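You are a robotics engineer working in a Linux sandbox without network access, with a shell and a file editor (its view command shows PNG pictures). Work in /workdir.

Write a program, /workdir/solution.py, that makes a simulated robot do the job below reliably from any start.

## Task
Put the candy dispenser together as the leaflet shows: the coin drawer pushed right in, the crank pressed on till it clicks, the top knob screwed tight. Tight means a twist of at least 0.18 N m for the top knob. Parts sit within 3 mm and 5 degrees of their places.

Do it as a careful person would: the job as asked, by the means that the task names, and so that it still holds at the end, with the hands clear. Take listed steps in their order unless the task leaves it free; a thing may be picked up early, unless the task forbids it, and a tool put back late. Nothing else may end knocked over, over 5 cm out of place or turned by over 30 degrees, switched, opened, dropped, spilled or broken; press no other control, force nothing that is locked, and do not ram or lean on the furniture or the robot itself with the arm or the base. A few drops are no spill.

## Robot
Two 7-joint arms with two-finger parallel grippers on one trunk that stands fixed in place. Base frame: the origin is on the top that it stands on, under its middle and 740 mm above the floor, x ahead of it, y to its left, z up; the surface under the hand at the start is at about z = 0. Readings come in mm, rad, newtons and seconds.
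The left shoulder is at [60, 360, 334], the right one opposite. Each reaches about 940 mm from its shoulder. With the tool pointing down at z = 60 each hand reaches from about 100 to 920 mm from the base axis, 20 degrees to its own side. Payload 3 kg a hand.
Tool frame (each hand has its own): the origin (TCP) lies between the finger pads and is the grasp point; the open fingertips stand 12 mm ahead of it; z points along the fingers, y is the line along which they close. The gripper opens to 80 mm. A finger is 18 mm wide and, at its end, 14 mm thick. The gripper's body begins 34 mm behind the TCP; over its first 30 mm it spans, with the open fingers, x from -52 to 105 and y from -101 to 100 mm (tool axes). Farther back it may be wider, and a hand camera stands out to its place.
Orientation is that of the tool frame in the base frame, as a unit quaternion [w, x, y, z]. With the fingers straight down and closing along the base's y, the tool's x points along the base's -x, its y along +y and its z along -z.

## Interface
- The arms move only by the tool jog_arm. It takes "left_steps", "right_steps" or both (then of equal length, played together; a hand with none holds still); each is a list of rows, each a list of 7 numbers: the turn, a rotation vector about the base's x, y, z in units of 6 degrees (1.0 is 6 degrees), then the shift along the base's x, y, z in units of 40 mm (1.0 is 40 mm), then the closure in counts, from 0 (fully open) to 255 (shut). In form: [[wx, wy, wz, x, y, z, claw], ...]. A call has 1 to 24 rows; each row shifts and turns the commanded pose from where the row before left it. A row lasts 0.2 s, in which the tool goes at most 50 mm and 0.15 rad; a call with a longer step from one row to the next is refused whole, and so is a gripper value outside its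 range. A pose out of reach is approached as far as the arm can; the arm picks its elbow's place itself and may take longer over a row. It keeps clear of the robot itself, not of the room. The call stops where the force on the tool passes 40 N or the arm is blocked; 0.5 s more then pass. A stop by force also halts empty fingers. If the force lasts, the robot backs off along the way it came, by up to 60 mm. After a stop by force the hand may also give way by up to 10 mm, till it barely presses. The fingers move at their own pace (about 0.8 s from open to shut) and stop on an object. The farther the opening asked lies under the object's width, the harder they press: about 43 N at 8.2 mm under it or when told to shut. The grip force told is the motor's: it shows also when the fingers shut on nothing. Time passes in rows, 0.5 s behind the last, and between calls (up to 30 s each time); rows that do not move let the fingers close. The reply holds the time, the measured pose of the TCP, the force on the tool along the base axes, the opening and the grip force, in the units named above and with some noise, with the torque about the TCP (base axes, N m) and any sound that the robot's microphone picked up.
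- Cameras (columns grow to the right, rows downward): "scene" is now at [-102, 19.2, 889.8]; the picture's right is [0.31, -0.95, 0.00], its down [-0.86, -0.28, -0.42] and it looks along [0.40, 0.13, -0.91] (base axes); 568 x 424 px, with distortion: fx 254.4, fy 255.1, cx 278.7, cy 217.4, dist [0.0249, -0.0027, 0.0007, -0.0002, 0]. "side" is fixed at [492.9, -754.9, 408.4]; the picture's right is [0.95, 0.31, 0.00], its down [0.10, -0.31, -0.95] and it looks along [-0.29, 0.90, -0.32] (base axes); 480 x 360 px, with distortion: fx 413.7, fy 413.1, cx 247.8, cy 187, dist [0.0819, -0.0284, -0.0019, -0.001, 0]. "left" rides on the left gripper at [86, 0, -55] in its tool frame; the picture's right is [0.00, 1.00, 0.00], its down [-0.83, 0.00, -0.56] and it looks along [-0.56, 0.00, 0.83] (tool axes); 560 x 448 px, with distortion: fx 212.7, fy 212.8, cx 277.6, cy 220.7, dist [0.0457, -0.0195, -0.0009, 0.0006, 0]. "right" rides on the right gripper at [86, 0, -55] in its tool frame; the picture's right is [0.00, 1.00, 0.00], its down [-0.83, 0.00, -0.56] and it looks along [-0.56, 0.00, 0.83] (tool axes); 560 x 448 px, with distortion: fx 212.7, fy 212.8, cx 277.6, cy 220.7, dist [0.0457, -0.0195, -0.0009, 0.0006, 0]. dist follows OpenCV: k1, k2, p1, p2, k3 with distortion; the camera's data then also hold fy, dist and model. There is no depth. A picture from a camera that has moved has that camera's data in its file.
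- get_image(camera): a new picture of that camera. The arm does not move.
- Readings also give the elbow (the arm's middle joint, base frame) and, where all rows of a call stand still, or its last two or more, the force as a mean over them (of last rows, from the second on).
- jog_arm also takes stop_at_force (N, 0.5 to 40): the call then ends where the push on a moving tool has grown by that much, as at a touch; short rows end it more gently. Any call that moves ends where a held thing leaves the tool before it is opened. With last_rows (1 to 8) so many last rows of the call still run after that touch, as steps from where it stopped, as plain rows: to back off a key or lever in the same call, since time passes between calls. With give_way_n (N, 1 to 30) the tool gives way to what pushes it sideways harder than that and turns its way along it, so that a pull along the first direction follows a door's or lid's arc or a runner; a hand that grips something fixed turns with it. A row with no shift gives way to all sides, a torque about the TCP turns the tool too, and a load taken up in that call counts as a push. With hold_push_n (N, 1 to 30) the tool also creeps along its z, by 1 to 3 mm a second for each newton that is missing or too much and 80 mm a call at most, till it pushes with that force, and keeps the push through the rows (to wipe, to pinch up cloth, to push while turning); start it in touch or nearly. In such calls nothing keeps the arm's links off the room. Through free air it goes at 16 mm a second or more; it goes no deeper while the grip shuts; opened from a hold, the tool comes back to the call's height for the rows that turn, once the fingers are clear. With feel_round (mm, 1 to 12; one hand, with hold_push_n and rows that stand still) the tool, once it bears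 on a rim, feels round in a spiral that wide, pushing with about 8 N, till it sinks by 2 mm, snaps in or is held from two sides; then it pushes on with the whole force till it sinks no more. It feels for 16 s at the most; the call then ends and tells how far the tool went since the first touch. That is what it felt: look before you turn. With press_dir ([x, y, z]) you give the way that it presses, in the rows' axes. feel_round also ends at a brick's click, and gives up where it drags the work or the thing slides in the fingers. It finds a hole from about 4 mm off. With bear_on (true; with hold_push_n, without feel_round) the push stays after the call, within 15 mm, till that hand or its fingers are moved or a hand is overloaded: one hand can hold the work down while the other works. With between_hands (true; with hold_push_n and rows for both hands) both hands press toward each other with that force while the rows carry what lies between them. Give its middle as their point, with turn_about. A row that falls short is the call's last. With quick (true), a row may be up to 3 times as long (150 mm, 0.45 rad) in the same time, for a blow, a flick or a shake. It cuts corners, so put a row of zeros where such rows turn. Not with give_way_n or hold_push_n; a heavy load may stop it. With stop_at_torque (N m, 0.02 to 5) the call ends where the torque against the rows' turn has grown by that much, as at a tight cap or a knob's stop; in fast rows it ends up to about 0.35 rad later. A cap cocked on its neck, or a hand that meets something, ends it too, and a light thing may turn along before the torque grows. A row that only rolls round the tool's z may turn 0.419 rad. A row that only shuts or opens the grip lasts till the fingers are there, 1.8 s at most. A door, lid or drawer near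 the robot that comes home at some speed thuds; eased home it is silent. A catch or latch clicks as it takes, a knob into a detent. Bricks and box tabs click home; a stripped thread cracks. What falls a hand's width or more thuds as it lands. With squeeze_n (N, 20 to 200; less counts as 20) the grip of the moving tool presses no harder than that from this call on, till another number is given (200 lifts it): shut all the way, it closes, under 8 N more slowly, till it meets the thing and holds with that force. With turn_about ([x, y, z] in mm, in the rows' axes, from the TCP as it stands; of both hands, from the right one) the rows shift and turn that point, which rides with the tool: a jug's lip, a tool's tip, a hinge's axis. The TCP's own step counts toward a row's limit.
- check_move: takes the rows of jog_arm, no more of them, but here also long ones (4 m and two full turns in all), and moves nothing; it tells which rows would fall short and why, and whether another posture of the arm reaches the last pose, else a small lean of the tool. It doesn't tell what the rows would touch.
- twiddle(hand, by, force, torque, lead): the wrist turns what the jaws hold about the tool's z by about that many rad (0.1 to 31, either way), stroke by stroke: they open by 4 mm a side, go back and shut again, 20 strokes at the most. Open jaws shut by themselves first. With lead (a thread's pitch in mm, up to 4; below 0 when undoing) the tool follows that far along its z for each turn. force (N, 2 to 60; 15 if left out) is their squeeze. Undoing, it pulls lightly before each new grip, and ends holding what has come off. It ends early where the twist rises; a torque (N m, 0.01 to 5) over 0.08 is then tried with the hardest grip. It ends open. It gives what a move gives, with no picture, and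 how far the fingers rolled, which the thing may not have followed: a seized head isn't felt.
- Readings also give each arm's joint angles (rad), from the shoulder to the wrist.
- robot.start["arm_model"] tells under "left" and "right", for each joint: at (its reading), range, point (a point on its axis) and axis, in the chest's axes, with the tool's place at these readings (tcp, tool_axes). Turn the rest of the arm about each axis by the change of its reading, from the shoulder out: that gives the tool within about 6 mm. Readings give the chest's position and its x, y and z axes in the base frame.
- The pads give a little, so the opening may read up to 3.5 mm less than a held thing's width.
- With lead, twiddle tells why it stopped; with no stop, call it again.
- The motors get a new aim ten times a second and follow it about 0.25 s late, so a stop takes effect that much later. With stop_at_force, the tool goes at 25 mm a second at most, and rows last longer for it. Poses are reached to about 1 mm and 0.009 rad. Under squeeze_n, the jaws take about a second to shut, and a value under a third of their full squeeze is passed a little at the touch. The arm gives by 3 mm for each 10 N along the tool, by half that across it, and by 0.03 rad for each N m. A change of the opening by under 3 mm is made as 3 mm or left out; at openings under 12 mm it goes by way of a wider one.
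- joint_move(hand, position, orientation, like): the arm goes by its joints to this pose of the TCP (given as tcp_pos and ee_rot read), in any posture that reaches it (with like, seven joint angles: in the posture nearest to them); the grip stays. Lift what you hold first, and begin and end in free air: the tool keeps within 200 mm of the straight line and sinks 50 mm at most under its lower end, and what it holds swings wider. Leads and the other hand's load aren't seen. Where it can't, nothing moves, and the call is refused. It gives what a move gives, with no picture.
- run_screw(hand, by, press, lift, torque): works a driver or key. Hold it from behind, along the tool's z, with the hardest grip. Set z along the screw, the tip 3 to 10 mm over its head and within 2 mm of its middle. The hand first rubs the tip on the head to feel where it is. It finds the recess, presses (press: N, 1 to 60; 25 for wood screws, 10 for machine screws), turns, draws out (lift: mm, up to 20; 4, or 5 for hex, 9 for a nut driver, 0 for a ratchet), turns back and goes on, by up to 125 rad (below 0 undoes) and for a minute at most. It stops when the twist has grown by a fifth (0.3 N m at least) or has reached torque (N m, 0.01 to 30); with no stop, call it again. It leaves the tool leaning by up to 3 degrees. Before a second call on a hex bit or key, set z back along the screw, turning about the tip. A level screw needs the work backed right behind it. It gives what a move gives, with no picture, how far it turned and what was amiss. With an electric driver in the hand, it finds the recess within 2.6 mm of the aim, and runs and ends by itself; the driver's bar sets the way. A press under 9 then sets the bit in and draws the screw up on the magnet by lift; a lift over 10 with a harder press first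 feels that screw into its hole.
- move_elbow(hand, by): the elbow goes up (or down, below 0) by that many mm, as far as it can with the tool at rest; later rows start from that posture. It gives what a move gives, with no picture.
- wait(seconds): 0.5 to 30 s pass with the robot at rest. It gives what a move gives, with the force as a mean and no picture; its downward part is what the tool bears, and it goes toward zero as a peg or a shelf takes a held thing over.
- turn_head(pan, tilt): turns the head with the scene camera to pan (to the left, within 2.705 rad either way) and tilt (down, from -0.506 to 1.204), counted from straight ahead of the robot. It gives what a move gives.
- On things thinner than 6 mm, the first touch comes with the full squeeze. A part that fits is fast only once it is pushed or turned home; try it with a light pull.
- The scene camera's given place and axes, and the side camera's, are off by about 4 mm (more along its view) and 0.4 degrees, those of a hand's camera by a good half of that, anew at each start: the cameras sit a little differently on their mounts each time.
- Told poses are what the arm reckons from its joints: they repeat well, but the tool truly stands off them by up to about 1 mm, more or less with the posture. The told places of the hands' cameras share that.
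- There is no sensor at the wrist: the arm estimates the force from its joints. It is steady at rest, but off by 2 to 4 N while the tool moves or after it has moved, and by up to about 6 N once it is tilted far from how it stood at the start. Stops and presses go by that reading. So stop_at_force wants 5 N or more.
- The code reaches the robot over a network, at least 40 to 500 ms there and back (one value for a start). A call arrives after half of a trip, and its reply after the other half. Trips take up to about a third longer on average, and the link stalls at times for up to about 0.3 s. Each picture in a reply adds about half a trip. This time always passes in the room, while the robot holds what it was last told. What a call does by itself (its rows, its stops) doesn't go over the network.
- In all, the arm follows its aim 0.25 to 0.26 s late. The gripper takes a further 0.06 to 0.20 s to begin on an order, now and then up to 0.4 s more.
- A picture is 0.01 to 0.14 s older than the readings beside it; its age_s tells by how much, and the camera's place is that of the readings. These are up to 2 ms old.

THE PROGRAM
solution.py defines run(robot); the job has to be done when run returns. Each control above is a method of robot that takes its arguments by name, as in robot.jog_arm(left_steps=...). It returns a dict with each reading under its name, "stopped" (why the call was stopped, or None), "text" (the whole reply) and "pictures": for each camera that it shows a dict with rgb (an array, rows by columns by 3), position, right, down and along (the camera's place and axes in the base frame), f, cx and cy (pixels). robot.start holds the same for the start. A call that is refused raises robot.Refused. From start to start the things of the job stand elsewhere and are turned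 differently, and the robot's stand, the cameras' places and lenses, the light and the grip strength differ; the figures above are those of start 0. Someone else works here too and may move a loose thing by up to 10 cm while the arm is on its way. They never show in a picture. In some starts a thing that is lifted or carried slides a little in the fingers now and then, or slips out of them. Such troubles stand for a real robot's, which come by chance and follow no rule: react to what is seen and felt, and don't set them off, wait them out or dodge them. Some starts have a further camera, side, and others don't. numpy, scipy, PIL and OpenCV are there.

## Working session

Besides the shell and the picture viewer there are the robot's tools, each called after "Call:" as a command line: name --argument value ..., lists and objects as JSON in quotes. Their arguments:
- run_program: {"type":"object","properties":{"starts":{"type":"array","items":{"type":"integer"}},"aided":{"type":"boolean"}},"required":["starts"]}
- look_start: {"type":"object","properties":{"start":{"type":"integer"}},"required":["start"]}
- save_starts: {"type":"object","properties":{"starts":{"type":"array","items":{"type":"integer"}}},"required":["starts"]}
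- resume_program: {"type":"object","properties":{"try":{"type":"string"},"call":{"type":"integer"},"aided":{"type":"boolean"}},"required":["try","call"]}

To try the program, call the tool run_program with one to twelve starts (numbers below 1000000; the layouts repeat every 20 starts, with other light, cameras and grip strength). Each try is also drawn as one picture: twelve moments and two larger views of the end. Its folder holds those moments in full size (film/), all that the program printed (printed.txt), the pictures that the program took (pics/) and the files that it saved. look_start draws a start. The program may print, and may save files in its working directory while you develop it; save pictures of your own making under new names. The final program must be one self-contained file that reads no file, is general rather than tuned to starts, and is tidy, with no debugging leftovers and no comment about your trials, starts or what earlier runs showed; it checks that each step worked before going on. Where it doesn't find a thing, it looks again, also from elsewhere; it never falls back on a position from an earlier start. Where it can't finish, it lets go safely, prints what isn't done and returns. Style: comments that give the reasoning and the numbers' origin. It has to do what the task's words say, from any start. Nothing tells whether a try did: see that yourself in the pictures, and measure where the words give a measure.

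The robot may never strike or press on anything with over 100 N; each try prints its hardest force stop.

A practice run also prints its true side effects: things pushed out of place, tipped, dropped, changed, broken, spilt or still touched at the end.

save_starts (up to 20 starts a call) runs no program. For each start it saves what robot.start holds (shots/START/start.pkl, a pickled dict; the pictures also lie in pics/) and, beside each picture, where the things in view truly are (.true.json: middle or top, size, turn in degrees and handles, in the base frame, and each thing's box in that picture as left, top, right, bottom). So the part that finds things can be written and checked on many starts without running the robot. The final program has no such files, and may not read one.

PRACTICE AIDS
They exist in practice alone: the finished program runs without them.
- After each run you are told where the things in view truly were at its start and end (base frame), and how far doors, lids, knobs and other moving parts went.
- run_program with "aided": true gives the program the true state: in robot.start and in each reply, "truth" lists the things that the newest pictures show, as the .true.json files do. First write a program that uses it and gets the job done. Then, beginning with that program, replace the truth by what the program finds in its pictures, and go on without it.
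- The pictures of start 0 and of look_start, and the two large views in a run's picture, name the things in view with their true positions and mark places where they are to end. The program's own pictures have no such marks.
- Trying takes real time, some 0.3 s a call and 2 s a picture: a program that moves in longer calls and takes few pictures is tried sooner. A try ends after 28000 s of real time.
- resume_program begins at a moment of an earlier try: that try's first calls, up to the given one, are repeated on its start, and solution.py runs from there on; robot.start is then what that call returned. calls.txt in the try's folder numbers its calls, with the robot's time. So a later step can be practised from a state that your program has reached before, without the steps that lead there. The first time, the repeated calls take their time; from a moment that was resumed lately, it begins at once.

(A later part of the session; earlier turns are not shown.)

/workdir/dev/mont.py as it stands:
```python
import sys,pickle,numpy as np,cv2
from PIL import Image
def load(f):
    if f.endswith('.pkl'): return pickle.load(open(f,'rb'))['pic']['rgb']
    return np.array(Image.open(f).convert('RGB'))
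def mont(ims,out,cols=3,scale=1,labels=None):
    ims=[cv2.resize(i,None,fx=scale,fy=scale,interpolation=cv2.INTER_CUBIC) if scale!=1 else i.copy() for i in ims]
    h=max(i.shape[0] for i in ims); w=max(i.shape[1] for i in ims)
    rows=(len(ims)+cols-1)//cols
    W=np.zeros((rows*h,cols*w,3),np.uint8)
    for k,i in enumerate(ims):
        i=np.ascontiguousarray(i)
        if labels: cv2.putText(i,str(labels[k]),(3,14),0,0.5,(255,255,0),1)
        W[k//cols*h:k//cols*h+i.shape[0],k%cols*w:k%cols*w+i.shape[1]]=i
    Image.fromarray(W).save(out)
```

```bash
cd /workdir && cat src/30_arms.py src/40_motion.py
```

```text
# ---------------------------------------------------------------------------
# The arms' geometry and the room that they have
# ---------------------------------------------------------------------------

class Chain:
    """An arm's joints. Every method takes many postures at once."""

    # Balls that cover the links, measured in pictures of the arm: the joint at whose
    # point they are anchored, their offsets along the axes of two joints, their radius.
    LINKS = (
        [(1, 1, side, 2, 0, 60) for side in (-72, 0, 72)]                  # shoulder
        + [(1, 2, out, 2, 0, 60) for out in (100, 190, 280)]               # upper arm
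        + [(3, 3, side, 2, 0, 60) for side in (-55, 55)]                   # elbow
        + [(5, 4, -back, 5, 0, 60) for back in (380, 300, 220)]            # forearm
        + [(5, 4, -back, 5, side, size) for back, size in ((140, 42), (70, 46), (0, 54)) for side in (-72, 0, 72)]
        + [(6, 6, -back, 5, 0, 52) for back in (75, 120)])                 # wrist
    SHOULDER, UPPER, WRIST = slice(0, 3), slice(0, 11), slice(17, None)
    SIZES = np.array([link[-1] for link in LINKS], float)

    def __init__(self, start, hand):
        model = start["arm_model"][hand]
        chest = pose(start["chest position"], np.array(start["chest axes"], float).T)
        self.rest = np.array(model["at"], float)
        self.low, self.high = np.array(model["range"], float).T
        self.points = carry(chest, model["point"])
        self.axes = unit(np.array(model["axis"], float) @ chest[:3, :3].T)
        self.tool = chest @ pose(model["tcp"], Rotation.from_matrix(np.array(model["tool_axes"]).T).as_matrix())
        self.sense = np.sign(self.axes[0, 2])   # the two arms count their rolling joints in opposite senses
        self.cross = np.array([[[0, -z, y], [z, 0, -x], [-y, x, 0]] for x, y, z in self.axes])

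    def frames(self, joints):
        """The tool's poses, and a point and the direction of each joint's axis."""
        change = np.atleast_2d(joints) - self.rest
        count = len(change)
        rotation, shift = np.broadcast_to(np.eye(3), (count, 3, 3)), np.zeros((count, 3))
        points, axes = np.empty((count, 7, 3)), np.empty((count, 7, 3))
        for j, cross in enumerate(self.cross):
            points[:, j], axes[:, j] = rotation @ self.points[j] + shift, rotation @ self.axes[j]
            angle = change[:, j, None, None]
            rotation = rotation @ (np.eye(3) + np.sin(angle) * cross + (1 - np.cos(angle)) * (cross @ cross))
            shift = points[:, j] - rotation @ self.points[j]
        tools = np.zeros((count, 4, 4))
        tools[:, :3, :3], tools[:, :3, 3] = rotation @ self.tool[:3, :3], rotation @ self.tool[:3, 3] + shift
        tools[:, 3, 3] = 1.0
        return tools, points, axes

    def solve(self, goals, joints, rounds, ease=0.0):
        """Joints that reach the goals with the least motion, as jog_arm finds them.

        Also gives what is left of the way and how freely the tool can move there.
        With `ease`, the spare freedom is used to keep the joints off their limits.
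        """
        lever = 300.0   # mm that count as much as a radian
        for step in range(rounds + 1):
            tools, points, axes = self.frames(joints)
            error = np.concatenate([(goals[..., :3, 3] - tools[:, :3, 3]) / lever,
                                    turn_vector(goals[..., :3, :3] @ tools[:, :3, :3].transpose(0, 2, 1))], 1)
            size = np.linalg.norm(error, axis=1)
            columns = np.concatenate([np.cross(axes, tools[:, None, :3, 3] - points) / lever, axes], 2)
            square = columns.transpose(0, 2, 1) @ columns
            if step == rounds:
                return joints, size, np.sqrt(np.maximum(np.linalg.eigvalsh(square)[:, 0], 0.0))
            share = (2 * joints - self.low - self.high) / (self.high - self.low)
            drift = -ease * share ** 3 * (step < rounds - 4)
            error = error * np.minimum(1.0, 0.5 / np.maximum(size, 1e-9))[:, None] - (drift[:, None] @ columns)[:, 0]
            move = (columns @ np.linalg.solve(square + 1e-3 * np.eye(6), error[..., None]))[..., 0]
            joints = np.clip(joints + move + drift, self.low, self.high)

    def balls(self, joints):
        _, points, axes = self.frames(joints)
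        axes[:, ::2] *= self.sense
        return np.stack([points[:, anchor] + first * axes[:, i] + second * axes[:, j]
                         for anchor, i, first, j, second, _ in self.LINKS], 1)

    def seeds(self, position):
        """Postures to start a search from: the elbow up or to either side, the wrist every way."""
        towards = self.sense * bearing(position - self.points[1])
        return np.clip([[towards + elbow, 0.4, -elbow, 2.0, roll, bend, twist]
                        for elbow in (-0.9, 0.0, 0.9)
                        for roll, bend in ((0.0, 1.0), (1.6, 1.3), (-1.6, 1.3))
                        for twist in (-2.4, 0.8)], self.low, self.high)


def hand_balls(gap):
    """Balls that cover the hand (rows of x, y, z, radius in the tool frame); the first six are the fingers."""
    return np.array(
        [(0, side * (gap / 2 + y), z, 10) for y, z in ((7, 2), (14, -12), (19, -27)) for side in (-1, 1)]
        + [(0, y, -52, 24) for y in np.linspace(-84, 84, 7)] + [(0, y, -80, 33) for y in np.linspace(-70, 70, 5)]
        + [(-40, -8, -56, 17), (-40, 8, -56, 17), (-38, 0, -84, 22)]      # the plate on its back
        + [(88, 0, -66, 30), (55, 0, -85, 24)]                            # the camera on its bracket
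        + [(0, 0, -135, 48), (58, 0, -142, 34), (-58, 0, -142, 34)], float)


def block(frame, half=(0.0, 0.0), radius=0.0, top=0.0, middle=(0.0, 0.0)):
    """An upright box with rounded corners that stands on the table: a row for `room_left`."""
    x, y, _ = carry(frame, [*middle, 0.0])
    return x, y, bearing(frame[:3, 0]), *half, radius, top


def room_left(centres, radii, blocks):
    """The least distance from any of the balls (last axis but one) to any of the blocks."""
    least = np.full(centres.shape[:-1], 1e3)
    for x, y, angle, half_x, half_y, radius, top in blocks:
        above = centres[..., 2] - top
        near = above < radii + 60.0   # farther off makes no difference to a plan
        flat = np.abs((centres[near][:, :2] - [x, y]) @ spin(angle)[:2, :2]) - [half_x, half_y]
        beside = np.linalg.norm(np.maximum(flat, 0.0), axis=1) + np.minimum(flat.max(1), 0.0) - radius
        distance = (np.hypot(np.maximum(beside, 0.0), np.maximum(above[near], 0.0))
                    + np.minimum(np.maximum(beside, above[near]), 0.0))
        least[near] = np.minimum(least[near], distance)
    return (least - radii).min(-1)


def ball_gap(centres, radii, others, other_radii):
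    """The least distance between two sets of balls."""
    square = ((centres ** 2).sum(-1)[..., :, None] + (others ** 2).sum(-1)[..., None, :]
              - 2 * centres @ np.swapaxes(others, -1, -2))
    return (np.sqrt(np.maximum(square, 0.0)) - radii[:, None] - other_radii).min((-1, -2))


def robot_blocks(chains):
    """The camera mast (foot, plate and the pole that leans back) and the arms' feet and columns."""
    origin = pose()
    blocks = [block(origin, radius=60, top=50), block(origin, (100, 35), 2, 112, (-25, 0))]
    blocks += [block(origin, radius=32, top=z, middle=(25 - 0.21 * z, 0)) for z in (250, 400, 550, 700, 950)]
    for chain in chains:
        foot = pose(chain.points[0])
        blocks += [block(foot, radius=58, top=330), block(foot, (25, 0), 72, 140, (-25, 0)),
                   block(foot, (55, 75), 20, 60, (-80, 0))]
    return blocks


# ---------------------------------------------------------------------------
# Planning and making moves
# ---------------------------------------------------------------------------

SAFE_HEIGHT = 320.0   # nothing on the table, the finished dispenser included, is higher than 290 mm

# mm a row of 0.2 s. A touch at 10 mm/s jolts with up to 40 N, so nothing is met faster.
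FAST, BRISK, SLOW, CREEP = 42.0, 24.0, 8.0, 1.5
NO_LOAD = np.zeros((0, 4))


def sample_ways(ways):
    """Poses along ways that have equally many corners: an array of ways by poses."""
    samples = [[way[0]] for way in ways]
    for corner in range(1, len(ways[0])):
        lengths = np.array([apart(way[corner - 1], way[corner]) for way in ways])
        count = max(1, math.ceil((lengths / [45.0, 0.3]).max()))
        for way, poses in zip(ways, samples):
            poses += [between(way[corner - 1], way[corner], (k + 1) / count) for k in range(count)]
    return np.array(samples)


def place_balls(tools, balls):
    return tools[..., None, :3, 3] + balls[:, :3] @ np.swapaxes(tools[..., :3, :3], -1, -2)


def overhead(tool, load=NO_LOAD):
    """The pose straight above at which the hand and its load clear everything on the table."""
    balls = np.concatenate([hand_balls(80.0), load])
    lowest = (carry(tool, balls[:, :3])[:, 2] - balls[:, 3]).min()
    return shifted(tool, max(SAFE_HEIGHT - lowest, 0.0) * UP)


class Plan:
    """A way for an arm, with the postures along it. `index` tells which of the ways offered it is."""

    def __init__(self, arm, index, way, path, cost):
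        self.arm, self.index, self.way, self.path, self.cost = arm, index, way, path, cost


class Arm:
    def __init__(self, rig, name):
        self.rig, self.name = rig, name
        self.chain = Chain(rig.reply, name)
        self.mount = MOUNT
        self.claw = 255.0 * (1 - min(self.gap, 80.0) / 80.0)
        self.load = NO_LOAD   # balls that cover what the hand holds, in the tool frame

    def reading(self, key):
        return np.array(self.rig.reply[f"{self.name}_{key}"], float)

    @property
    def tool(self):
        return pose(self.reading("tcp_pos"), Rotation.from_quat(np.roll(self.reading("ee_rot"), -1)).as_matrix())

    @property
    def joints(self):
        return self.reading("joint angles")

    @property
    def gap(self):
        return float(self.reading("finger_gap"))

    @property
    def force(self):
        return self.reading("wrist_force")

    @property
    def other(self):
        return next(arm for arm in self.rig.arms if arm is not self)

    def balls(self, joints=None):
        """The centres and radii of the balls that cover the arm, its hand and its load."""
        joints = self.joints if joints is None else joints
        hand = np.concatenate([hand_balls(self.gap), self.load])
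        centres = [self.chain.balls(joints)[0], place_balls(self.chain.frames(joints)[0][0], hand)]
        return np.concatenate(centres), np.concatenate([Chain.SIZES, hand[:, 3]])

    # The margins below allow for the coarse balls and for things being known to about 5 mm.

    def hand_room(self, tools, gap, load, near, blocks=None):
        """How much room the hand has at these poses. It is meant to come close to the things in `near`."""
        hand = np.concatenate([hand_balls(gap), load])
        centres = place_balls(tools, hand)
        margin = np.full(len(hand), 8.0)
        margin[:6] = margin[len(hand) - len(load):] = 3.0
        blocks = self.rig.blocks(near) if blocks is None else blocks
        body = slice(6, len(hand) - len(load))
        over_table = (centres[..., body, 2] - hand[body, 3]).min(-1)
        return np.minimum(room_left(centres, hand[:, 3] + margin, blocks + self.rig.fixed), 10.0 * over_table)

    def link_room(self, joints, gap, load, blocks=None, other=None):
        """How much room the links have in these postures, and the hand against the links of both arms."""
        links, sizes = self.chain.balls(joints), Chain.SIZES
        hand = np.concatenate([hand_balls(gap), load])
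        centres = place_balls(self.chain.frames(joints)[0], hand)
        moving, wrist = slice(Chain.SHOULDER.stop, None), Chain.WRIST
        blocks = self.rig.blocks() if blocks is None else blocks
        other = self.other.balls() if other is None else other
        return np.min([
            room_left(links[:, moving], sizes[moving] + 12.0, blocks),
            room_left(links[:, 6:], sizes[6:] + 5.0, self.rig.fixed),
            (links[..., 2] - sizes).min(1) - 15.0,
            ball_gap(centres, hand[:, 3], links[:, Chain.UPPER], sizes[Chain.UPPER]) - 8.0,
            ball_gap(links[:, wrist], sizes[wrist], links[:, Chain.SHOULDER], sizes[Chain.SHOULDER]) - 5.0,
            ball_gap(np.concatenate([links, centres], 1), np.concatenate([sizes, hand[:, 3]]), *other) - 15.0], 0)

    def plans(self, ways, gap=None, load=None, near=(), here=False, blocks=None, other=None, extra=None):
        """Those of the ways that the arm can follow, the best first; with `here`, from its present posture."""
        gap = self.gap if gap is None else gap
        load = self.load if load is None else load
        poses = sample_ways(ways)
        hand_room = self.hand_room(poses, gap, load, near, blocks).min(1)
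        open_ways = np.flatnonzero(hand_room >= 0)
        if not len(open_ways):
            return []
        seeds = [self.joints[None] if here else np.vstack([self.joints, self.chain.seeds(poses[k, -1, :3, 3])])
                 for k in open_ways]
        index = np.repeat(open_ways, [len(group) for group in seeds])
        joints = np.concatenate(seeds)
        # The posture is chosen where the way is deepest, and followed back to the beginning.
        order = list(range(poses.shape[1]))
        if not here:
            deepest = int(np.argmin(poses[open_ways[0], :, 2, 3]))
            joints = self.chain.solve(poses[index, deepest], joints, 24, ease=0.15)[0]
            for step in order[deepest::-1]:
                joints = self.chain.solve(poses[index, step], joints, 2)[0]
        path, room = np.zeros((len(index), 0, 7)), hand_room[index]
        slack, freedom = np.full(len(index), 9.0), np.full(len(index), 9.0)
        for step in order:
            joints, error, free = self.chain.solve(poses[index, step], joints, 2)
            slack = np.minimum(slack, np.minimum(joints - self.chain.low, self.chain.high - joints).min(1))
            freedom = np.minimum(freedom, free)
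            room = np.minimum(room, self.link_room(joints, gap, load, blocks, other))
            keep = (error < 0.01) & (slack > 0.06) & (freedom > 0.07) & (room >= 0)
            path = np.concatenate([path, joints[:, None]], 1)
            index, path, joints, slack, freedom, room = (
                item[keep] for item in (index, path, joints, slack, freedom, room))
            if not len(index):
                return []
        cost = (2.0 * np.maximum(1 - room / 30.0, 0) ** 2 + 3.0 * np.maximum(1 - slack / 0.45, 0) ** 2
                + 3.0 * np.maximum(1 - freedom / 0.25, 0) ** 2 + 0.08 * np.linalg.norm(path[:, 0] - self.joints, axis=1))
        if extra is not None:
            cost = cost + np.asarray(extra)[index]
        found = []
        for k in np.argsort(cost):
            if not any(plan.index == index[k] and np.abs(plan.path[0] - path[k, 0]).max() < 0.6 for plan in found):
                found.append(Plan(self, int(index[k]), ways[index[k]], path[k], float(cost[k])))
        return found

    def row(self, shift=(0.0, 0.0, 0.0), swing=(0.0, 0.0, 0.0)):
        return [*(np.array(swing) / (6 * DEG)).tolist(), *(np.array(shift) / 40.0).tolist(), self.claw]

    def rows(self, start, end, pace):
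        shift, swing = end[:3, 3] - start[:3, 3], turn_vector(end[:3, :3] @ start[:3, :3].T)
        count = max(1, math.ceil(max(np.linalg.norm(shift) / pace,
                                     np.linalg.norm(swing) / min(0.14, max(pace / 250.0, 0.02)))))
        return [self.row(shift / count, swing / count)] * count

    def jog(self, rows, **options):
        """Play the rows; tells why they were stopped, or None."""
        for first in range(0, len(rows), 24):
            self.rig.call("jog_arm", **{f"{self.name}_steps": rows[first:first + 24]}, **options)
            if self.rig.reply["stopped"]:
                break
        return self.rig.reply["stopped"]

    def follow(self, *goals, pace=FAST, rest=0):
        """Go through the poses on straight lines. `rest` rows at the end let the arm come to rest."""
        rows, start = [], self.tool
        for goal in goals:
            rows += self.rows(start, goal, pace) + [self.row()]   # a still row keeps the corner from being cut
            start = goal
        stopped = self.jog(rows[:-1] + [self.row()] * rest)
        distance, angle = apart(self.tool, start)
        if stopped or distance > 12.0 or angle > 0.1:
            raise Trouble(f"the {self.name} hand did not get where it was sent")

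    def settle(self, goal, pace=SLOW):
        """Go to a pose as exactly as the joints' friction allows."""
        for _ in range(4):
            self.follow(goal, pace=pace, rest=2)
            distance, angle = apart(self.tool, goal)
            if distance < 0.6 and angle < 0.006:
                break

    def feel(self, shift, force=6.0, pace=CREEP):
        """Creep by `shift` till something is met; tells whether it was."""
        return bool(self.jog(self.rows(pose(), pose(shift), pace) + [self.row()], stop_at_force=force))

    def grip(self, gap, **options):
        self.claw = float(np.clip(255.0 * (1 - gap / 80.0), 0.0, 255.0))
        self.jog([self.row()], **options)

    def can_follow(self, goals):
        """Whether the robot itself expects to get along these poses."""
        poses = [self.tool, *goals]
        rows = [self.row(end[:3, 3] - start[:3, 3], turn_vector(end[:3, :3] @ start[:3, :3].T))
                for start, end in zip(poses, poses[1:])]
        return "would fall short" not in self.rig.robot.check_move(**{f"{self.name}_steps": rows})["text"]

    def free_room(self, joints):
        """How much room the whole arm has in these postures."""
        tools = self.chain.frames(joints)[0]
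        return np.minimum(self.hand_room(tools, self.gap, self.load, ()), self.link_room(joints, self.gap, self.load))

    def routes(self, goal):
        """Postures to pass on the way to `goal` such that the arm keeps well clear of everything, the best first."""
        start = self.joints
        random = np.random.default_rng(0).normal(size=(120, 7)) * np.linspace(0.0, 0.7, 120)[:, None]
        vias = np.clip((start + goal) / 2 + random, self.chain.low + 0.2, self.chain.high - 0.2)
        share = np.linspace(0.0, 1.0, 14)[:, None]
        paths = np.concatenate([start + share * (vias[:, None] - start), goal + share[::-1] * (vias[:, None] - goal)], 1)
        room = self.free_room(paths.reshape(-1, 7)).reshape(len(vias), -1)
        tools = self.chain.frames(paths.reshape(-1, 7))[0][:, :3, 3].reshape(len(vias), -1, 3)
        # Near its ends the way needs no more room than they have themselves.
        wanted = np.minimum(np.minimum(room[0, 0] + 150 * np.abs(paths - start).max(2),
                                       room[0, -1] + 150 * np.abs(paths - goal).max(2)) - 3.0, 22.0)
        ends = tools[0, [0, -1]]
        within = (tools > np.minimum(ends.min(0), [150, -650, 330]) - 40) & (tools < np.maximum(ends.max(0), [700, 650, 750]) + 40)
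        length = np.linalg.norm(vias - start, axis=1) + np.linalg.norm(vias - goal, axis=1)
        good = np.flatnonzero((room >= wanted).all(1) & within.all((1, 2)))
        return [vias[k] if k else None for k in good[np.argsort(length[good])]]

    def swing(self, goal):
        """Go straight in the joints. joint_move allows only so much of an arc, so a wide one is halved."""
        tools = self.chain.frames(self.joints + np.linspace(0.0, 1.0, 11)[:, None] * (goal - self.joints))[0]
        places = tools[:, :3, 3]
        chord = places[0] + np.linspace(0.0, 1.0, 11)[:, None] * (places[-1] - places[0])
        if np.linalg.norm(places - chord, axis=1).max() > 150.0 or places[:, 2].min() < chord[:, 2].min() - 35.0:
            self.swing((self.joints + goal) / 2)
            self.swing(goal)
            return
        self.rig.call("joint_move", hand=self.name, position=places[-1].tolist(), like=goal.tolist(),
                      orientation=np.roll(Rotation.from_matrix(tools[-1, :3, :3]).as_quat(), 1).tolist())
        if self.rig.reply["stopped"] or np.abs(self.joints - goal).max() > 0.5:
            raise Trouble(f"the {self.name} arm did not get where it was sent")

    def travel(self, goal):
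        """Go to a posture through free air; tells whether that was possible."""
        for attempt in range(4):
            if np.abs(self.joints - goal).max() < 0.02:
                return True
            routes = self.routes(goal)
            if len(routes) <= attempt:
                return False
            try:
                if routes[attempt] is not None:
                    self.swing(routes[attempt])
                self.swing(goal)
                return True
            except self.rig.robot.Refused as error:
                print("REFUSED", error)
        return False

    def parkings(self):
        """Postures that hold the hand high beside the work, with the shoulder turned every way."""
        side = np.sign(self.chain.points[0, 1])
        goal = tool_pose([290.0, side * 640.0, 470.0], -side * 130 * DEG)
        turns = np.linspace(-2.4, 2.4, 13)
        seeds = np.array([[first, -0.5 * math.cos(first + 0.9), -0.9 - first, 2.3, 0.0, 1.3, 0.0] for first in turns])
        joints, error, _ = self.chain.solve(goal, np.clip(seeds, self.chain.low, self.chain.high), 30)
        slack = np.minimum(joints - self.chain.low, self.chain.high - joints).min(1)
        return joints[(error < 0.01) & (slack > 0.2)]

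    def look(self):
        picture = self.rig.picture(self.name)
        return View(picture, self.tool @ self.mount, self.tool, self.gap)
```

```bash
cd /workdir && cat dev/rig0.py dev/fake.py dev/lay.py dev/vis.py dev/models.py
```

```text
import pickle
np.set_printoptions(precision=2,suppress=True,linewidth=200)
SIZE={'candy dispenser base':'base','coin drawer':'drawer','dispenser crank':'crank','dispensing wheel':'wheel','guard plate':'guard','globe gasket':'gasket','dispenser globe':'globe','top ring':'ring','dispenser dome':'dome','top knob':'knob','leaflet':'leaflet'}
class Rig:
    def __init__(s,robot,start=None):
        s.robot=robot; s.reply=robot.start; s.heard=[]
        if 'arm_model' not in s.reply: s.reply=dict(s.reply); s.reply['arm_model']=start['arm_model']
        s.arms=[Arm(s,h) for h in HANDS]; s.left,s.right=s.arms
        s.fixed=robot_blocks([a.chain for a in s.arms]); s.T={}
        st=start or robot.start
        for a in s.arms: a.mount=true_mount(st['pictures'][a.name],80).frame
        s.take(robot.start)
    def take(s,r):
        for t in r.get('truth',[]): s.T[SIZE[t['name']]]=t
    def call(s,name,**k):
        s.reply=getattr(s.robot,name)(**k)
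        for l in s.reply['text'].split('\n'):
            if 'heard' in l or 'stopped' in l: print('   >',l[:200])
        return s.reply
    def picture(s,cam):
        r=s.robot.get_image(camera=cam); s.take(r); return r['pictures'][cam]
    def frame(s,n):
        t=s.T[n]; return pose([*t['centre'][:2],0],spin(t['yaw']*DEG))
    def blocks(s,near=()):
        B=[]
        for n,t in s.T.items():
            if n in near: continue
            f=s.frame(n); w,d,h=t['size']; top=t['foot_top_z'][1]
            if n=='base': B+=[block(f,(50,54),8,100),block(f,radius=54,top=130),block(f,radius=7,top=270)]
            elif n=='leaflet': B+=[block(f,(210,(193-k*28)/2),0,53*(k+1),(0,k*14)) for k in range(5)]
            elif n=='drawer': B+=[block(f,(34,41),0,22)]
            else: B+=[block(f,radius=w/2,top=top)]
        return B
    def plans(s,ways,arms=None,**k):
        P=[]
        for a in arms or s.arms:
            P+=a.plans(ways,other=(a.other.chain.points[1][None],np.array([60.])),**k)
        return sorted(P,key=lambda p:p.cost)
    def make_room(s,p):
        a,o=p.arm,p.arm.other
        mine=[a.balls(q) for q in p.path]; C=np.array([m[0] for m in mine]); R=mine[0][1]
        room=lambda q:ball_gap(C,R,*o.balls(q)).min()
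        if room(o.joints)>60: return True
        K=o.parkings(); sc=np.array([min(room(q),60)-5*np.abs(q-o.joints).max() for q in K])
        for k in np.argsort(-sc)[:3]:
            if room(K[k])>15 and o.travel(K[k]): return True
        return room(o.joints)>15
    def begin(s,plans,room=True):
        for p in plans[:10]:
            if room and not s.make_room(p): print('no room',p.arm.name); continue
            if p.arm.travel(p.path[0]):
                if p.arm.can_follow(p.way): return p
                print('cannot follow',p.arm.name,p.path[0],p.way[-1][:3,3],p.cost)
            else: print('cannot travel',p.arm.name,p.path[0])
        raise Trouble('no plan')
    def park(s,a):
        a.follow(overhead(a.tool))
        K=a.parkings()
        a.travel(K[np.argmin(np.abs(K-a.joints).max(1))])
def save(name,v): pickle.dump(dict(rgb=v.rgb,f=v.focal[0],fy=v.focal[1],cx=v.centre[0],cy=v.centre[1],dist=v.dist,camera=v.camera,tool=v.tool,gap=v.gap),open(name+'.pkl','wb'))
def look_pose(arm,target,dist,heading,lean):
    t=tool_pose([0,0,0],heading,lean); c=t@arm.mount
    ray=unit(c[:3,2]-0.18*c[:3,1])
    return shifted(t,np.asarray(target,float)-dist*ray-c[:3,3])
from lay import layout
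class Fake:
    class Refused(Exception): pass
    def __init__(s,n):
        s.start=pickle.load(open(f'/workdir/shots/{n}/start.pkl','rb')); s.T=layout(n); s.start['truth']=list(s.T.values())
        s.ch={h:Chain(s.start,h) for h in HANDS}; s.q={h:np.array(s.start[h+'_joint angles']) for h in HANDS}; s.gap={h:80. for h in HANDS}; s.log=[]
    def rep(s):
        r=dict(stopped=None,text='',clock=0)
        for h in HANDS:
            t=s.ch[h].frames(s.q[h])[0][0]
            r[h+'_tcp_pos']=t[:3,3]; r[h+'_ee_rot']=np.roll(Rotation.from_matrix(t[:3,:3]).as_quat(),1); r[h+'_joint angles']=s.q[h]; r[h+'_finger_gap']=s.gap[h]; r[h+'_wrist_force']=[0,0,0]
        return r
    def jog_arm(s,**k):
        for h in HANDS:
            t=s.ch[h].frames(s.q[h])[0][0]
            for row in k.get(h+'_steps',[]):
                t=pose(t[:3,3]+40*np.array(row[3:6]),turn(np.array(row[:3])*6*DEG)@t[:3,:3]); s.gap[h]=80*(1-row[6]/255)
                s.q[h]=s.ch[h].solve(t,s.q[h][None],3)[0][0]
        return s.rep()
    def joint_move(s,hand,position,orientation,like):
        s.q[hand]=s.ch[hand].solve(pose(position,Rotation.from_quat(np.roll(orientation,-1)).as_matrix()),np.array([like]),5)[0][0]; return s.rep()
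    def check_move(s,**k): return dict(text='')
    def get_image(s,camera): return dict(pictures=s.start['pictures'],truth=s.start['truth'])
import json,glob,numpy as np
def layout(n):
    T={}
    for k in (n%20,n%20+20,n%20+40):
        for f in sorted(glob.glob(f'/workdir/shots/{k}/pics/*.true.json')):
            for t in json.load(open(f))['things']: T.setdefault(t['name'],t)
    return T
import sys,glob,pickle,json; sys.path.insert(0,'/workdir/dev')
from mont import mont
for _f in sorted(glob.glob('/workdir/src/*.py')): exec(compile(open(_f).read(),_f,'exec'))
np.set_printoptions(precision=2,suppress=True,linewidth=200)
def draw(view,shape,frame,size=None,scale=4,hide=True,flip=True,extra=()):
    e=shape(carry(inverse(frame),view.eye)).placed(frame)
    if hide: e=e.only(~view.hidden(e.point))
    px=view.pixels(e.point); px=px[view.inside(px)]
    if len(px)==0: px=np.array([view.centre])
    c=(px.min(0)+px.max(0))/2; r=max((px.max(0)-px.min(0)).max()/2*1.2,20)
    S=size or int(2*r*scale); s=S/(2*r)
    M=np.array([[s,0,S/2-s*c[0]],[0,s,S/2-s*c[1]]])
    im=cv2.warpAffine(view.rgb,M,(S,S),flags=cv2.INTER_CUBIC)
    for p in px@M[:,:2].T+M[:,2]: cv2.circle(im,(int(p[0]*16),int(p[1]*16)),16,(0,255,255),-1,cv2.LINE_AA,4)
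    return im[::-1,::-1].copy() if flip else im
def told(pic): return pose(pic['position'],Rotation.from_matrix(np.array([pic['right'],pic['down'],pic['along']]).T).as_matrix())
def LV(f):
    d=pickle.load(open(f if f.endswith('.pkl') else f+'.pkl','rb')); return View(d,d['camera'],d['tool'],d['gap'])
def plane(v,o,a,b,ar,br,s,grid=None):
    u=np.arange(ar[0],ar[1],s); w=np.arange(br[1],br[0],-s)
    P=np.asarray(o,float)+u[None,:,None]*np.asarray(a,float)+w[:,None,None]*np.asarray(b,float)
    m=v.pixels(P).astype(np.float32)
    im=cv2.remap(v.rgb,m[...,0],m[...,1],cv2.INTER_CUBIC)
    im=(255*(im/255.)**0.6).astype(np.uint8)
    if grid:
        ov=im.copy()
        for g in np.arange(np.ceil(ar[0]/grid)*grid,ar[1],grid):
            X=int(round((g-ar[0])/s)); cv2.line(ov,(X,0),(X,im.shape[0]),(0,255,255),1)
        for g in np.arange(np.ceil(br[0]/grid)*grid,br[1],grid):
            Y=int(round((br[1]-g)/s)); cv2.line(ov,(0,Y),(im.shape[1],Y),(0,255,255),1)
        im=cv2.addWeighted(im,0.75,ov,0.25,0)
        for g in np.arange(np.ceil(ar[0]/grid/2)*grid*2,ar[1],grid*2): cv2.putText(im,'%g'%g,(int((g-ar[0])/s)-8,im.shape[0]-4),0,0.35,(255,255,0),1)
        for g in np.arange(np.ceil(br[0]/grid/2)*grid*2,br[1],grid*2): cv2.putText(im,'%g'%g,(0,int((br[1]-g)/s)+4),0,0.35,(255,255,0),1)
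    return im
def side(v,c,ar,br,s,grid=5):
    d=np.asarray(c,float)-v.eye; a=level(bearing(d)-math.pi/2); return plane(v,c,a,UP,ar,br,s,grid)
def zoom(v,c,r,S=400):
    px=v.pixels(np.asarray(c,float)); k=S/(2*r*v.focal[0]/((np.asarray(c)-v.eye)@v.camera[:3,2]))
    M=np.array([[-k,0,S/2+k*px[0]],[0,-k,S/2+k*px[1]]]); im=cv2.warpAffine(v.rgb,M,(S,S),flags=cv2.INTER_CUBIC); return (255*(im/255.)**0.7).astype(np.uint8)
X_,Y_=np.eye(3)[:2]
def beyond(e,eye,off=2.0):
    return e.point+off*unit(e.out)+400*unit(e.point-eye)
def neg(c): return tuple(-np.array(c))
def front_panel(x,hy,z0,z1,colour,step=2.): return panel([(x,-hy,z0),(x,hy,z0),(x,hy,z1),(x,-hy,z1)],X_,colour,step)
def m_base(P,eye):
    low,high=(-P['back'],-P['hy'],P['z0']),(P['front'],P['hy'],P['z1'])
    body=rounded_box(low,high,P['rho'],eye,RED)
    body=body.only(~behind_drum(beyond(body,eye),eye,P['cr'],P['z1'],P['cz']))
    collar=circle(P['cr'],P['cz'],RED,crease=False).facing(eye)+shaft((0,0,103),(0,0,126),P['cr'],eye,RED)
    collar=collar.only(~behind_box(beyond(collar,eye),eye,low,high))
    inner=circle(P['ir'],P['iz'],neg(DARK),inner=True).facing(eye)
    fr=(front_panel(P['px'],P['py'],P['pz0'],P['pz1'],neg(RED))+front_panel(P['px'],P['sy'],P['sz0'],P['sz1'],DARK,1.5)).facing(eye)
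    sl=join([line((P['front'],s*P['dy'],7),(P['front'],s*P['dy'],20),X_,s*Y_,DARK,step=1.5) for s in (-1,1)]).facing(eye)
    pin=shaft((P['px']+3,0,P['pinz']),(P['px']+12,0,P['pinz']),P['pinr'],eye,ANY,1.)
    pin=pin.only(np.full(len(pin.point),eye[0]>60))
    rod=shaft((0,0,135),(0,0,265),P['rr'],eye,ANY,3.)
    return body+collar+inner+fr+sl+pin+rod
P_base=dict(back=50,front=50,hy=56,z0=3,z1=100,rho=6,cr=52.5,cz=129,ir=40,iz=126,px=52,py=31.5,pz0=25,pz1=90,sy=14,sz0=82,sz1=85,dy=31,pinz=66,pinr=3,rr=3)
def windows(r0,r1,z,half,colour,phase=0):
    parts=[]
    for k in range(3):
        a=phase+k*120*DEG
        parts.append(circle(r1,z,colour,inner=True,span=(a-half+.05,a+half-.05),step=2.))
        for s in(-1,1):
            u=level(a+s*half); parts.append(line(u*r0+z*UP,u*(r1-1)+z*UP,UP,-s*np.cross(UP,u),colour))
    return join(parts)
def m_spoked(col):
    def m(P,eye):
        e=(circle(P['r'],P['t'],col,crease=False)+circle(P['r'],0,col,crease=False,top=False)+windows(13,P['wr'],P['t'],P['half']*DEG,LIGHT if col is LIGHT else col)).facing(eye)
        e=e.only(~behind_drum(e.point,eye,P['hr']+1,0,P['h']))
        return e+(circle(P['hr'],P['h'],LIGHT)+circle(P['br'],P['h'],LIGHT,inner=True)).facing(eye)
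    return m
P_wheel=dict(r=39.5,t=9,wr=35,half=30,hr=11,h=22,br=3.4)
P_guard=dict(r=39.5,t=2.5,wr=34.5,half=40,hr=11,h=18,br=3.4)
def m_gasket(P,eye):
    e=(circle(P['r'],P['h'],DARK,crease=False)+circle(P['r'],P['z'],DARK,crease=False,top=False)).facing(eye)
    i=(circle(P['i'],P['h'],DARK,crease=False,inner=True)+circle(P['i'],P['z'],DARK,crease=False,top=False,inner=True)).facing(eye)
    return e+i
P_gasket=dict(r=48,i=40,h=10,z=0)
def m_ring(P,eye):
    return (circle(P['r'],P['h'],METAL)+circle(P['i'],P['hi'],METAL,inner=True)).facing(eye)
P_ring=dict(r=41,i=34.5,h=9,hi=11)
def m_dome(P,eye):
    e=(circle(P['r'],P['t'],RED,crease=False)+circle(P['r'],P['z'],RED,crease=False,top=False)).facing(eye)
    e=e.only(~behind_drum(e.point,eye,P['hr']+1,0,P['h'])&~behind_drum(e.point,eye,30,0,12))
    return e+(circle(P['hr'],P['h'],ANY)+circle(P['br'],P['h'],LIGHT,inner=True)).facing(eye)
P_dome=dict(r=45.5,t=5.5,z=2,hr=14,h=28,br=3.4)
def m_knob(P,eye):
    return circle(P['r'],P['h'],METAL,step=1.5).facing(eye)+circle(P['r'],P['z'],ANY,crease=False,top=False,step=1.5).facing(eye)+shaft((0,0,P['z']+1),(0,0,P['h']-1),P['r'],eye,ANY,1.5)
P_knob=dict(r=13.8,h=22,z=10)
def m_drawer(P,eye):
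    B=[((-P['len'],-P['hy'],0),(0,P['hy'],P['h']),P['r1']),((0,-P['py'],P['pz']),(P['pt'],P['py'],P['ph']),0.8),((P['pt']-2,-P['gy'],P['gz0']),(P['gx'],P['gy'],P['gz1']),P['r2'])]
    parts=[]
    for k,(lo,hi,r) in enumerate(B):
        e=rounded_box(lo,hi,r,eye,DARK); far=beyond(e,eye,1.)
        keep=np.ones(len(far),bool)
        for j,(l2,h2,_) in enumerate(B):
            if j!=k: keep&=~behind_box(far,eye,l2,h2)
        parts.append(e.only(keep))
    return join(parts)
P_drawer=dict(len=56,hy=29,h=18,r1=1,py=34,pz=0,pt=3,ph=22,gy=7.5,gz0=0,gz1=18,gx=24,r2=2)
def m_crank(P,eye):
    lo,hi=(P['hl']-.001,-P['by'],-P['bz']),(P['len'],P['by'],P['bz'])
    bar=rounded_box(lo,hi,P['rho'],eye,ANY)
    to=pose(rotation=turn([0,math.pi/2,0])); e2=carry(inverse(to),eye)
    bar=bar.only(~behind_drum(carry(inverse(to),beyond(bar,eye,.5)),e2,P['hr'],0,P['hl']))
    hub=(circle(P['hr'],P['m'],ANY,top=False,step=1.5,crease=False).facing(e2)+shaft((0,0,1),(0,0,P['hl']-1),P['hr'],e2,ANY,1.5)).placed(to)
    hub=hub.only(~behind_box(hub.point,eye,np.array(lo)+.5,np.array(hi)-.5))
    return bar+hub
P_crank=dict(hl=14,len=28,by=23,bz=6,rho=2.5,hr=9,m=0)
from scipy.optimize import least_squares
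def calib(model,P,views,frame,spread,fixed=(),rounds=(4,3,2,1.5,1.5,1.2),prior=2.,per_view=0.3):
    P=dict(P); P0=dict(P); keys=[k for k in P if k not in fixed]; nv=len(views)
    frame=fit(views,lambda eye:model(P,eye),frame,spread,reach=(8,6,4,3)).frame; off=np.zeros((nv,3)); sp=np.maximum(spread,1e-6)
    for w in rounds:
        J=[];O=[];T=[]
        for vi,v in enumerate(views):
            F=shifted(frame,off[vi]); eye=carry(inverse(F),v.eye); loc=model(P,eye); e=loc.placed(F)
            keep=v.inside(v.pixels(e.point))&~v.hidden(e.point); e=e.only(keep); pts=loc.point[keep]
            px,ac=v.normals(e); o,c=v.find_edges(px,ac,e.colour,w)
            cols=[]
            for k in keys:
                for d in (1e-4,-1e-4,1e-6):
                    l2=model({**P,k:P[k]+d},eye)
                    if len(l2.point)==len(loc.point): break
                cols.append(((v.pixels(carry(F,l2.point[keep]))-px)*ac).sum(1)/d if len(l2.point)==len(loc.point) else 0*o)
            for s in np.eye(6): cols.append(((v.pixels(carry(nudged(F,s*1e-4),pts))-px)*ac).sum(1)/1e-4)
            V=np.zeros((len(px),3*nv))
            for a in range(3): V[:,3*vi+a]=((v.pixels(e.point+1e-4*np.eye(3)[a])-px)*ac).sum(1)/1e-4
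            J.append(np.c_[np.array(cols).T,V]);O.append(o);T.append(np.minimum(c/8,1)**2)
        J,O,T=map(np.concatenate,(J,O,T)); s=np.r_[[prior]*len(keys),sp,[per_view]*(3*nv)]; cur=np.r_[[P[k]-P0[k] for k in keys],np.zeros(6),off.ravel()]
        x=np.zeros(J.shape[1])
        for sc in np.geomspace(w,max(w/4,.4),6):
            W=T/(1+((O-J@x)/sc)**2)**2*2; H=(J.T*W)@J+np.diag(s**-2.); x=np.linalg.solve(H,(J.T*W)@O-cur/s**2)
        for i,k in enumerate(keys): P[k]+=x[i]
        frame=nudged(frame,x[len(keys):len(keys)+6]); off+=x[len(keys)+6:].reshape(-1,3)
    sd=np.sqrt(np.diag(np.linalg.inv(H)))
    print('  '.join(f'{k}={P[k]:.2f}({sd[i]:.1f})' for i,k in enumerate(keys))); print(frame[:3,3],turn_vector(frame[:3,:3])/DEG,'support',np.mean(T*(np.abs(O-J@x)<.8)).round(2)); print(off.ravel())
    return P,frame
GLASS=(-0.1,0.3,-0.75)
def ball(centre,radius,eye,colour,n=90):
    way=eye-centre; d=np.linalg.norm(way); w=way/d; u=unit(np.cross(w,[0.3,0.1,1] if abs(w[2])<.9 else [1,0,0])); v=np.cross(w,u)
    a=np.arange(n)[:,None]*2*math.pi/n; rad=np.cos(a)*u+np.sin(a)*v; k=radius/d
    return Edges(centre+radius*(k*w+math.sqrt(1-k*k)*rad),np.cross(w,rad),rad,colour,(w,w),True)
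def m_globe(P,eye):
    e=ball(np.array([0,0,P['cz']]),P['R'],eye,DARK); e=e.only((e.point[:,2]>12)&(e.point[:,2]<88))
    return e+circle(P['no'],P['nz'],LIGHT)+circle(P['ni'],P['nz'],LIGHT,inner=True)+circle(P['bo'],P['bz'],LIGHT)+circle(P['bi'],P['bz'],LIGHT,inner=True)
P_globe=dict(R=60.5,cz=47,no=33.5,ni=30.5,nz=105,bo=40,bi=36,bz=1)
```

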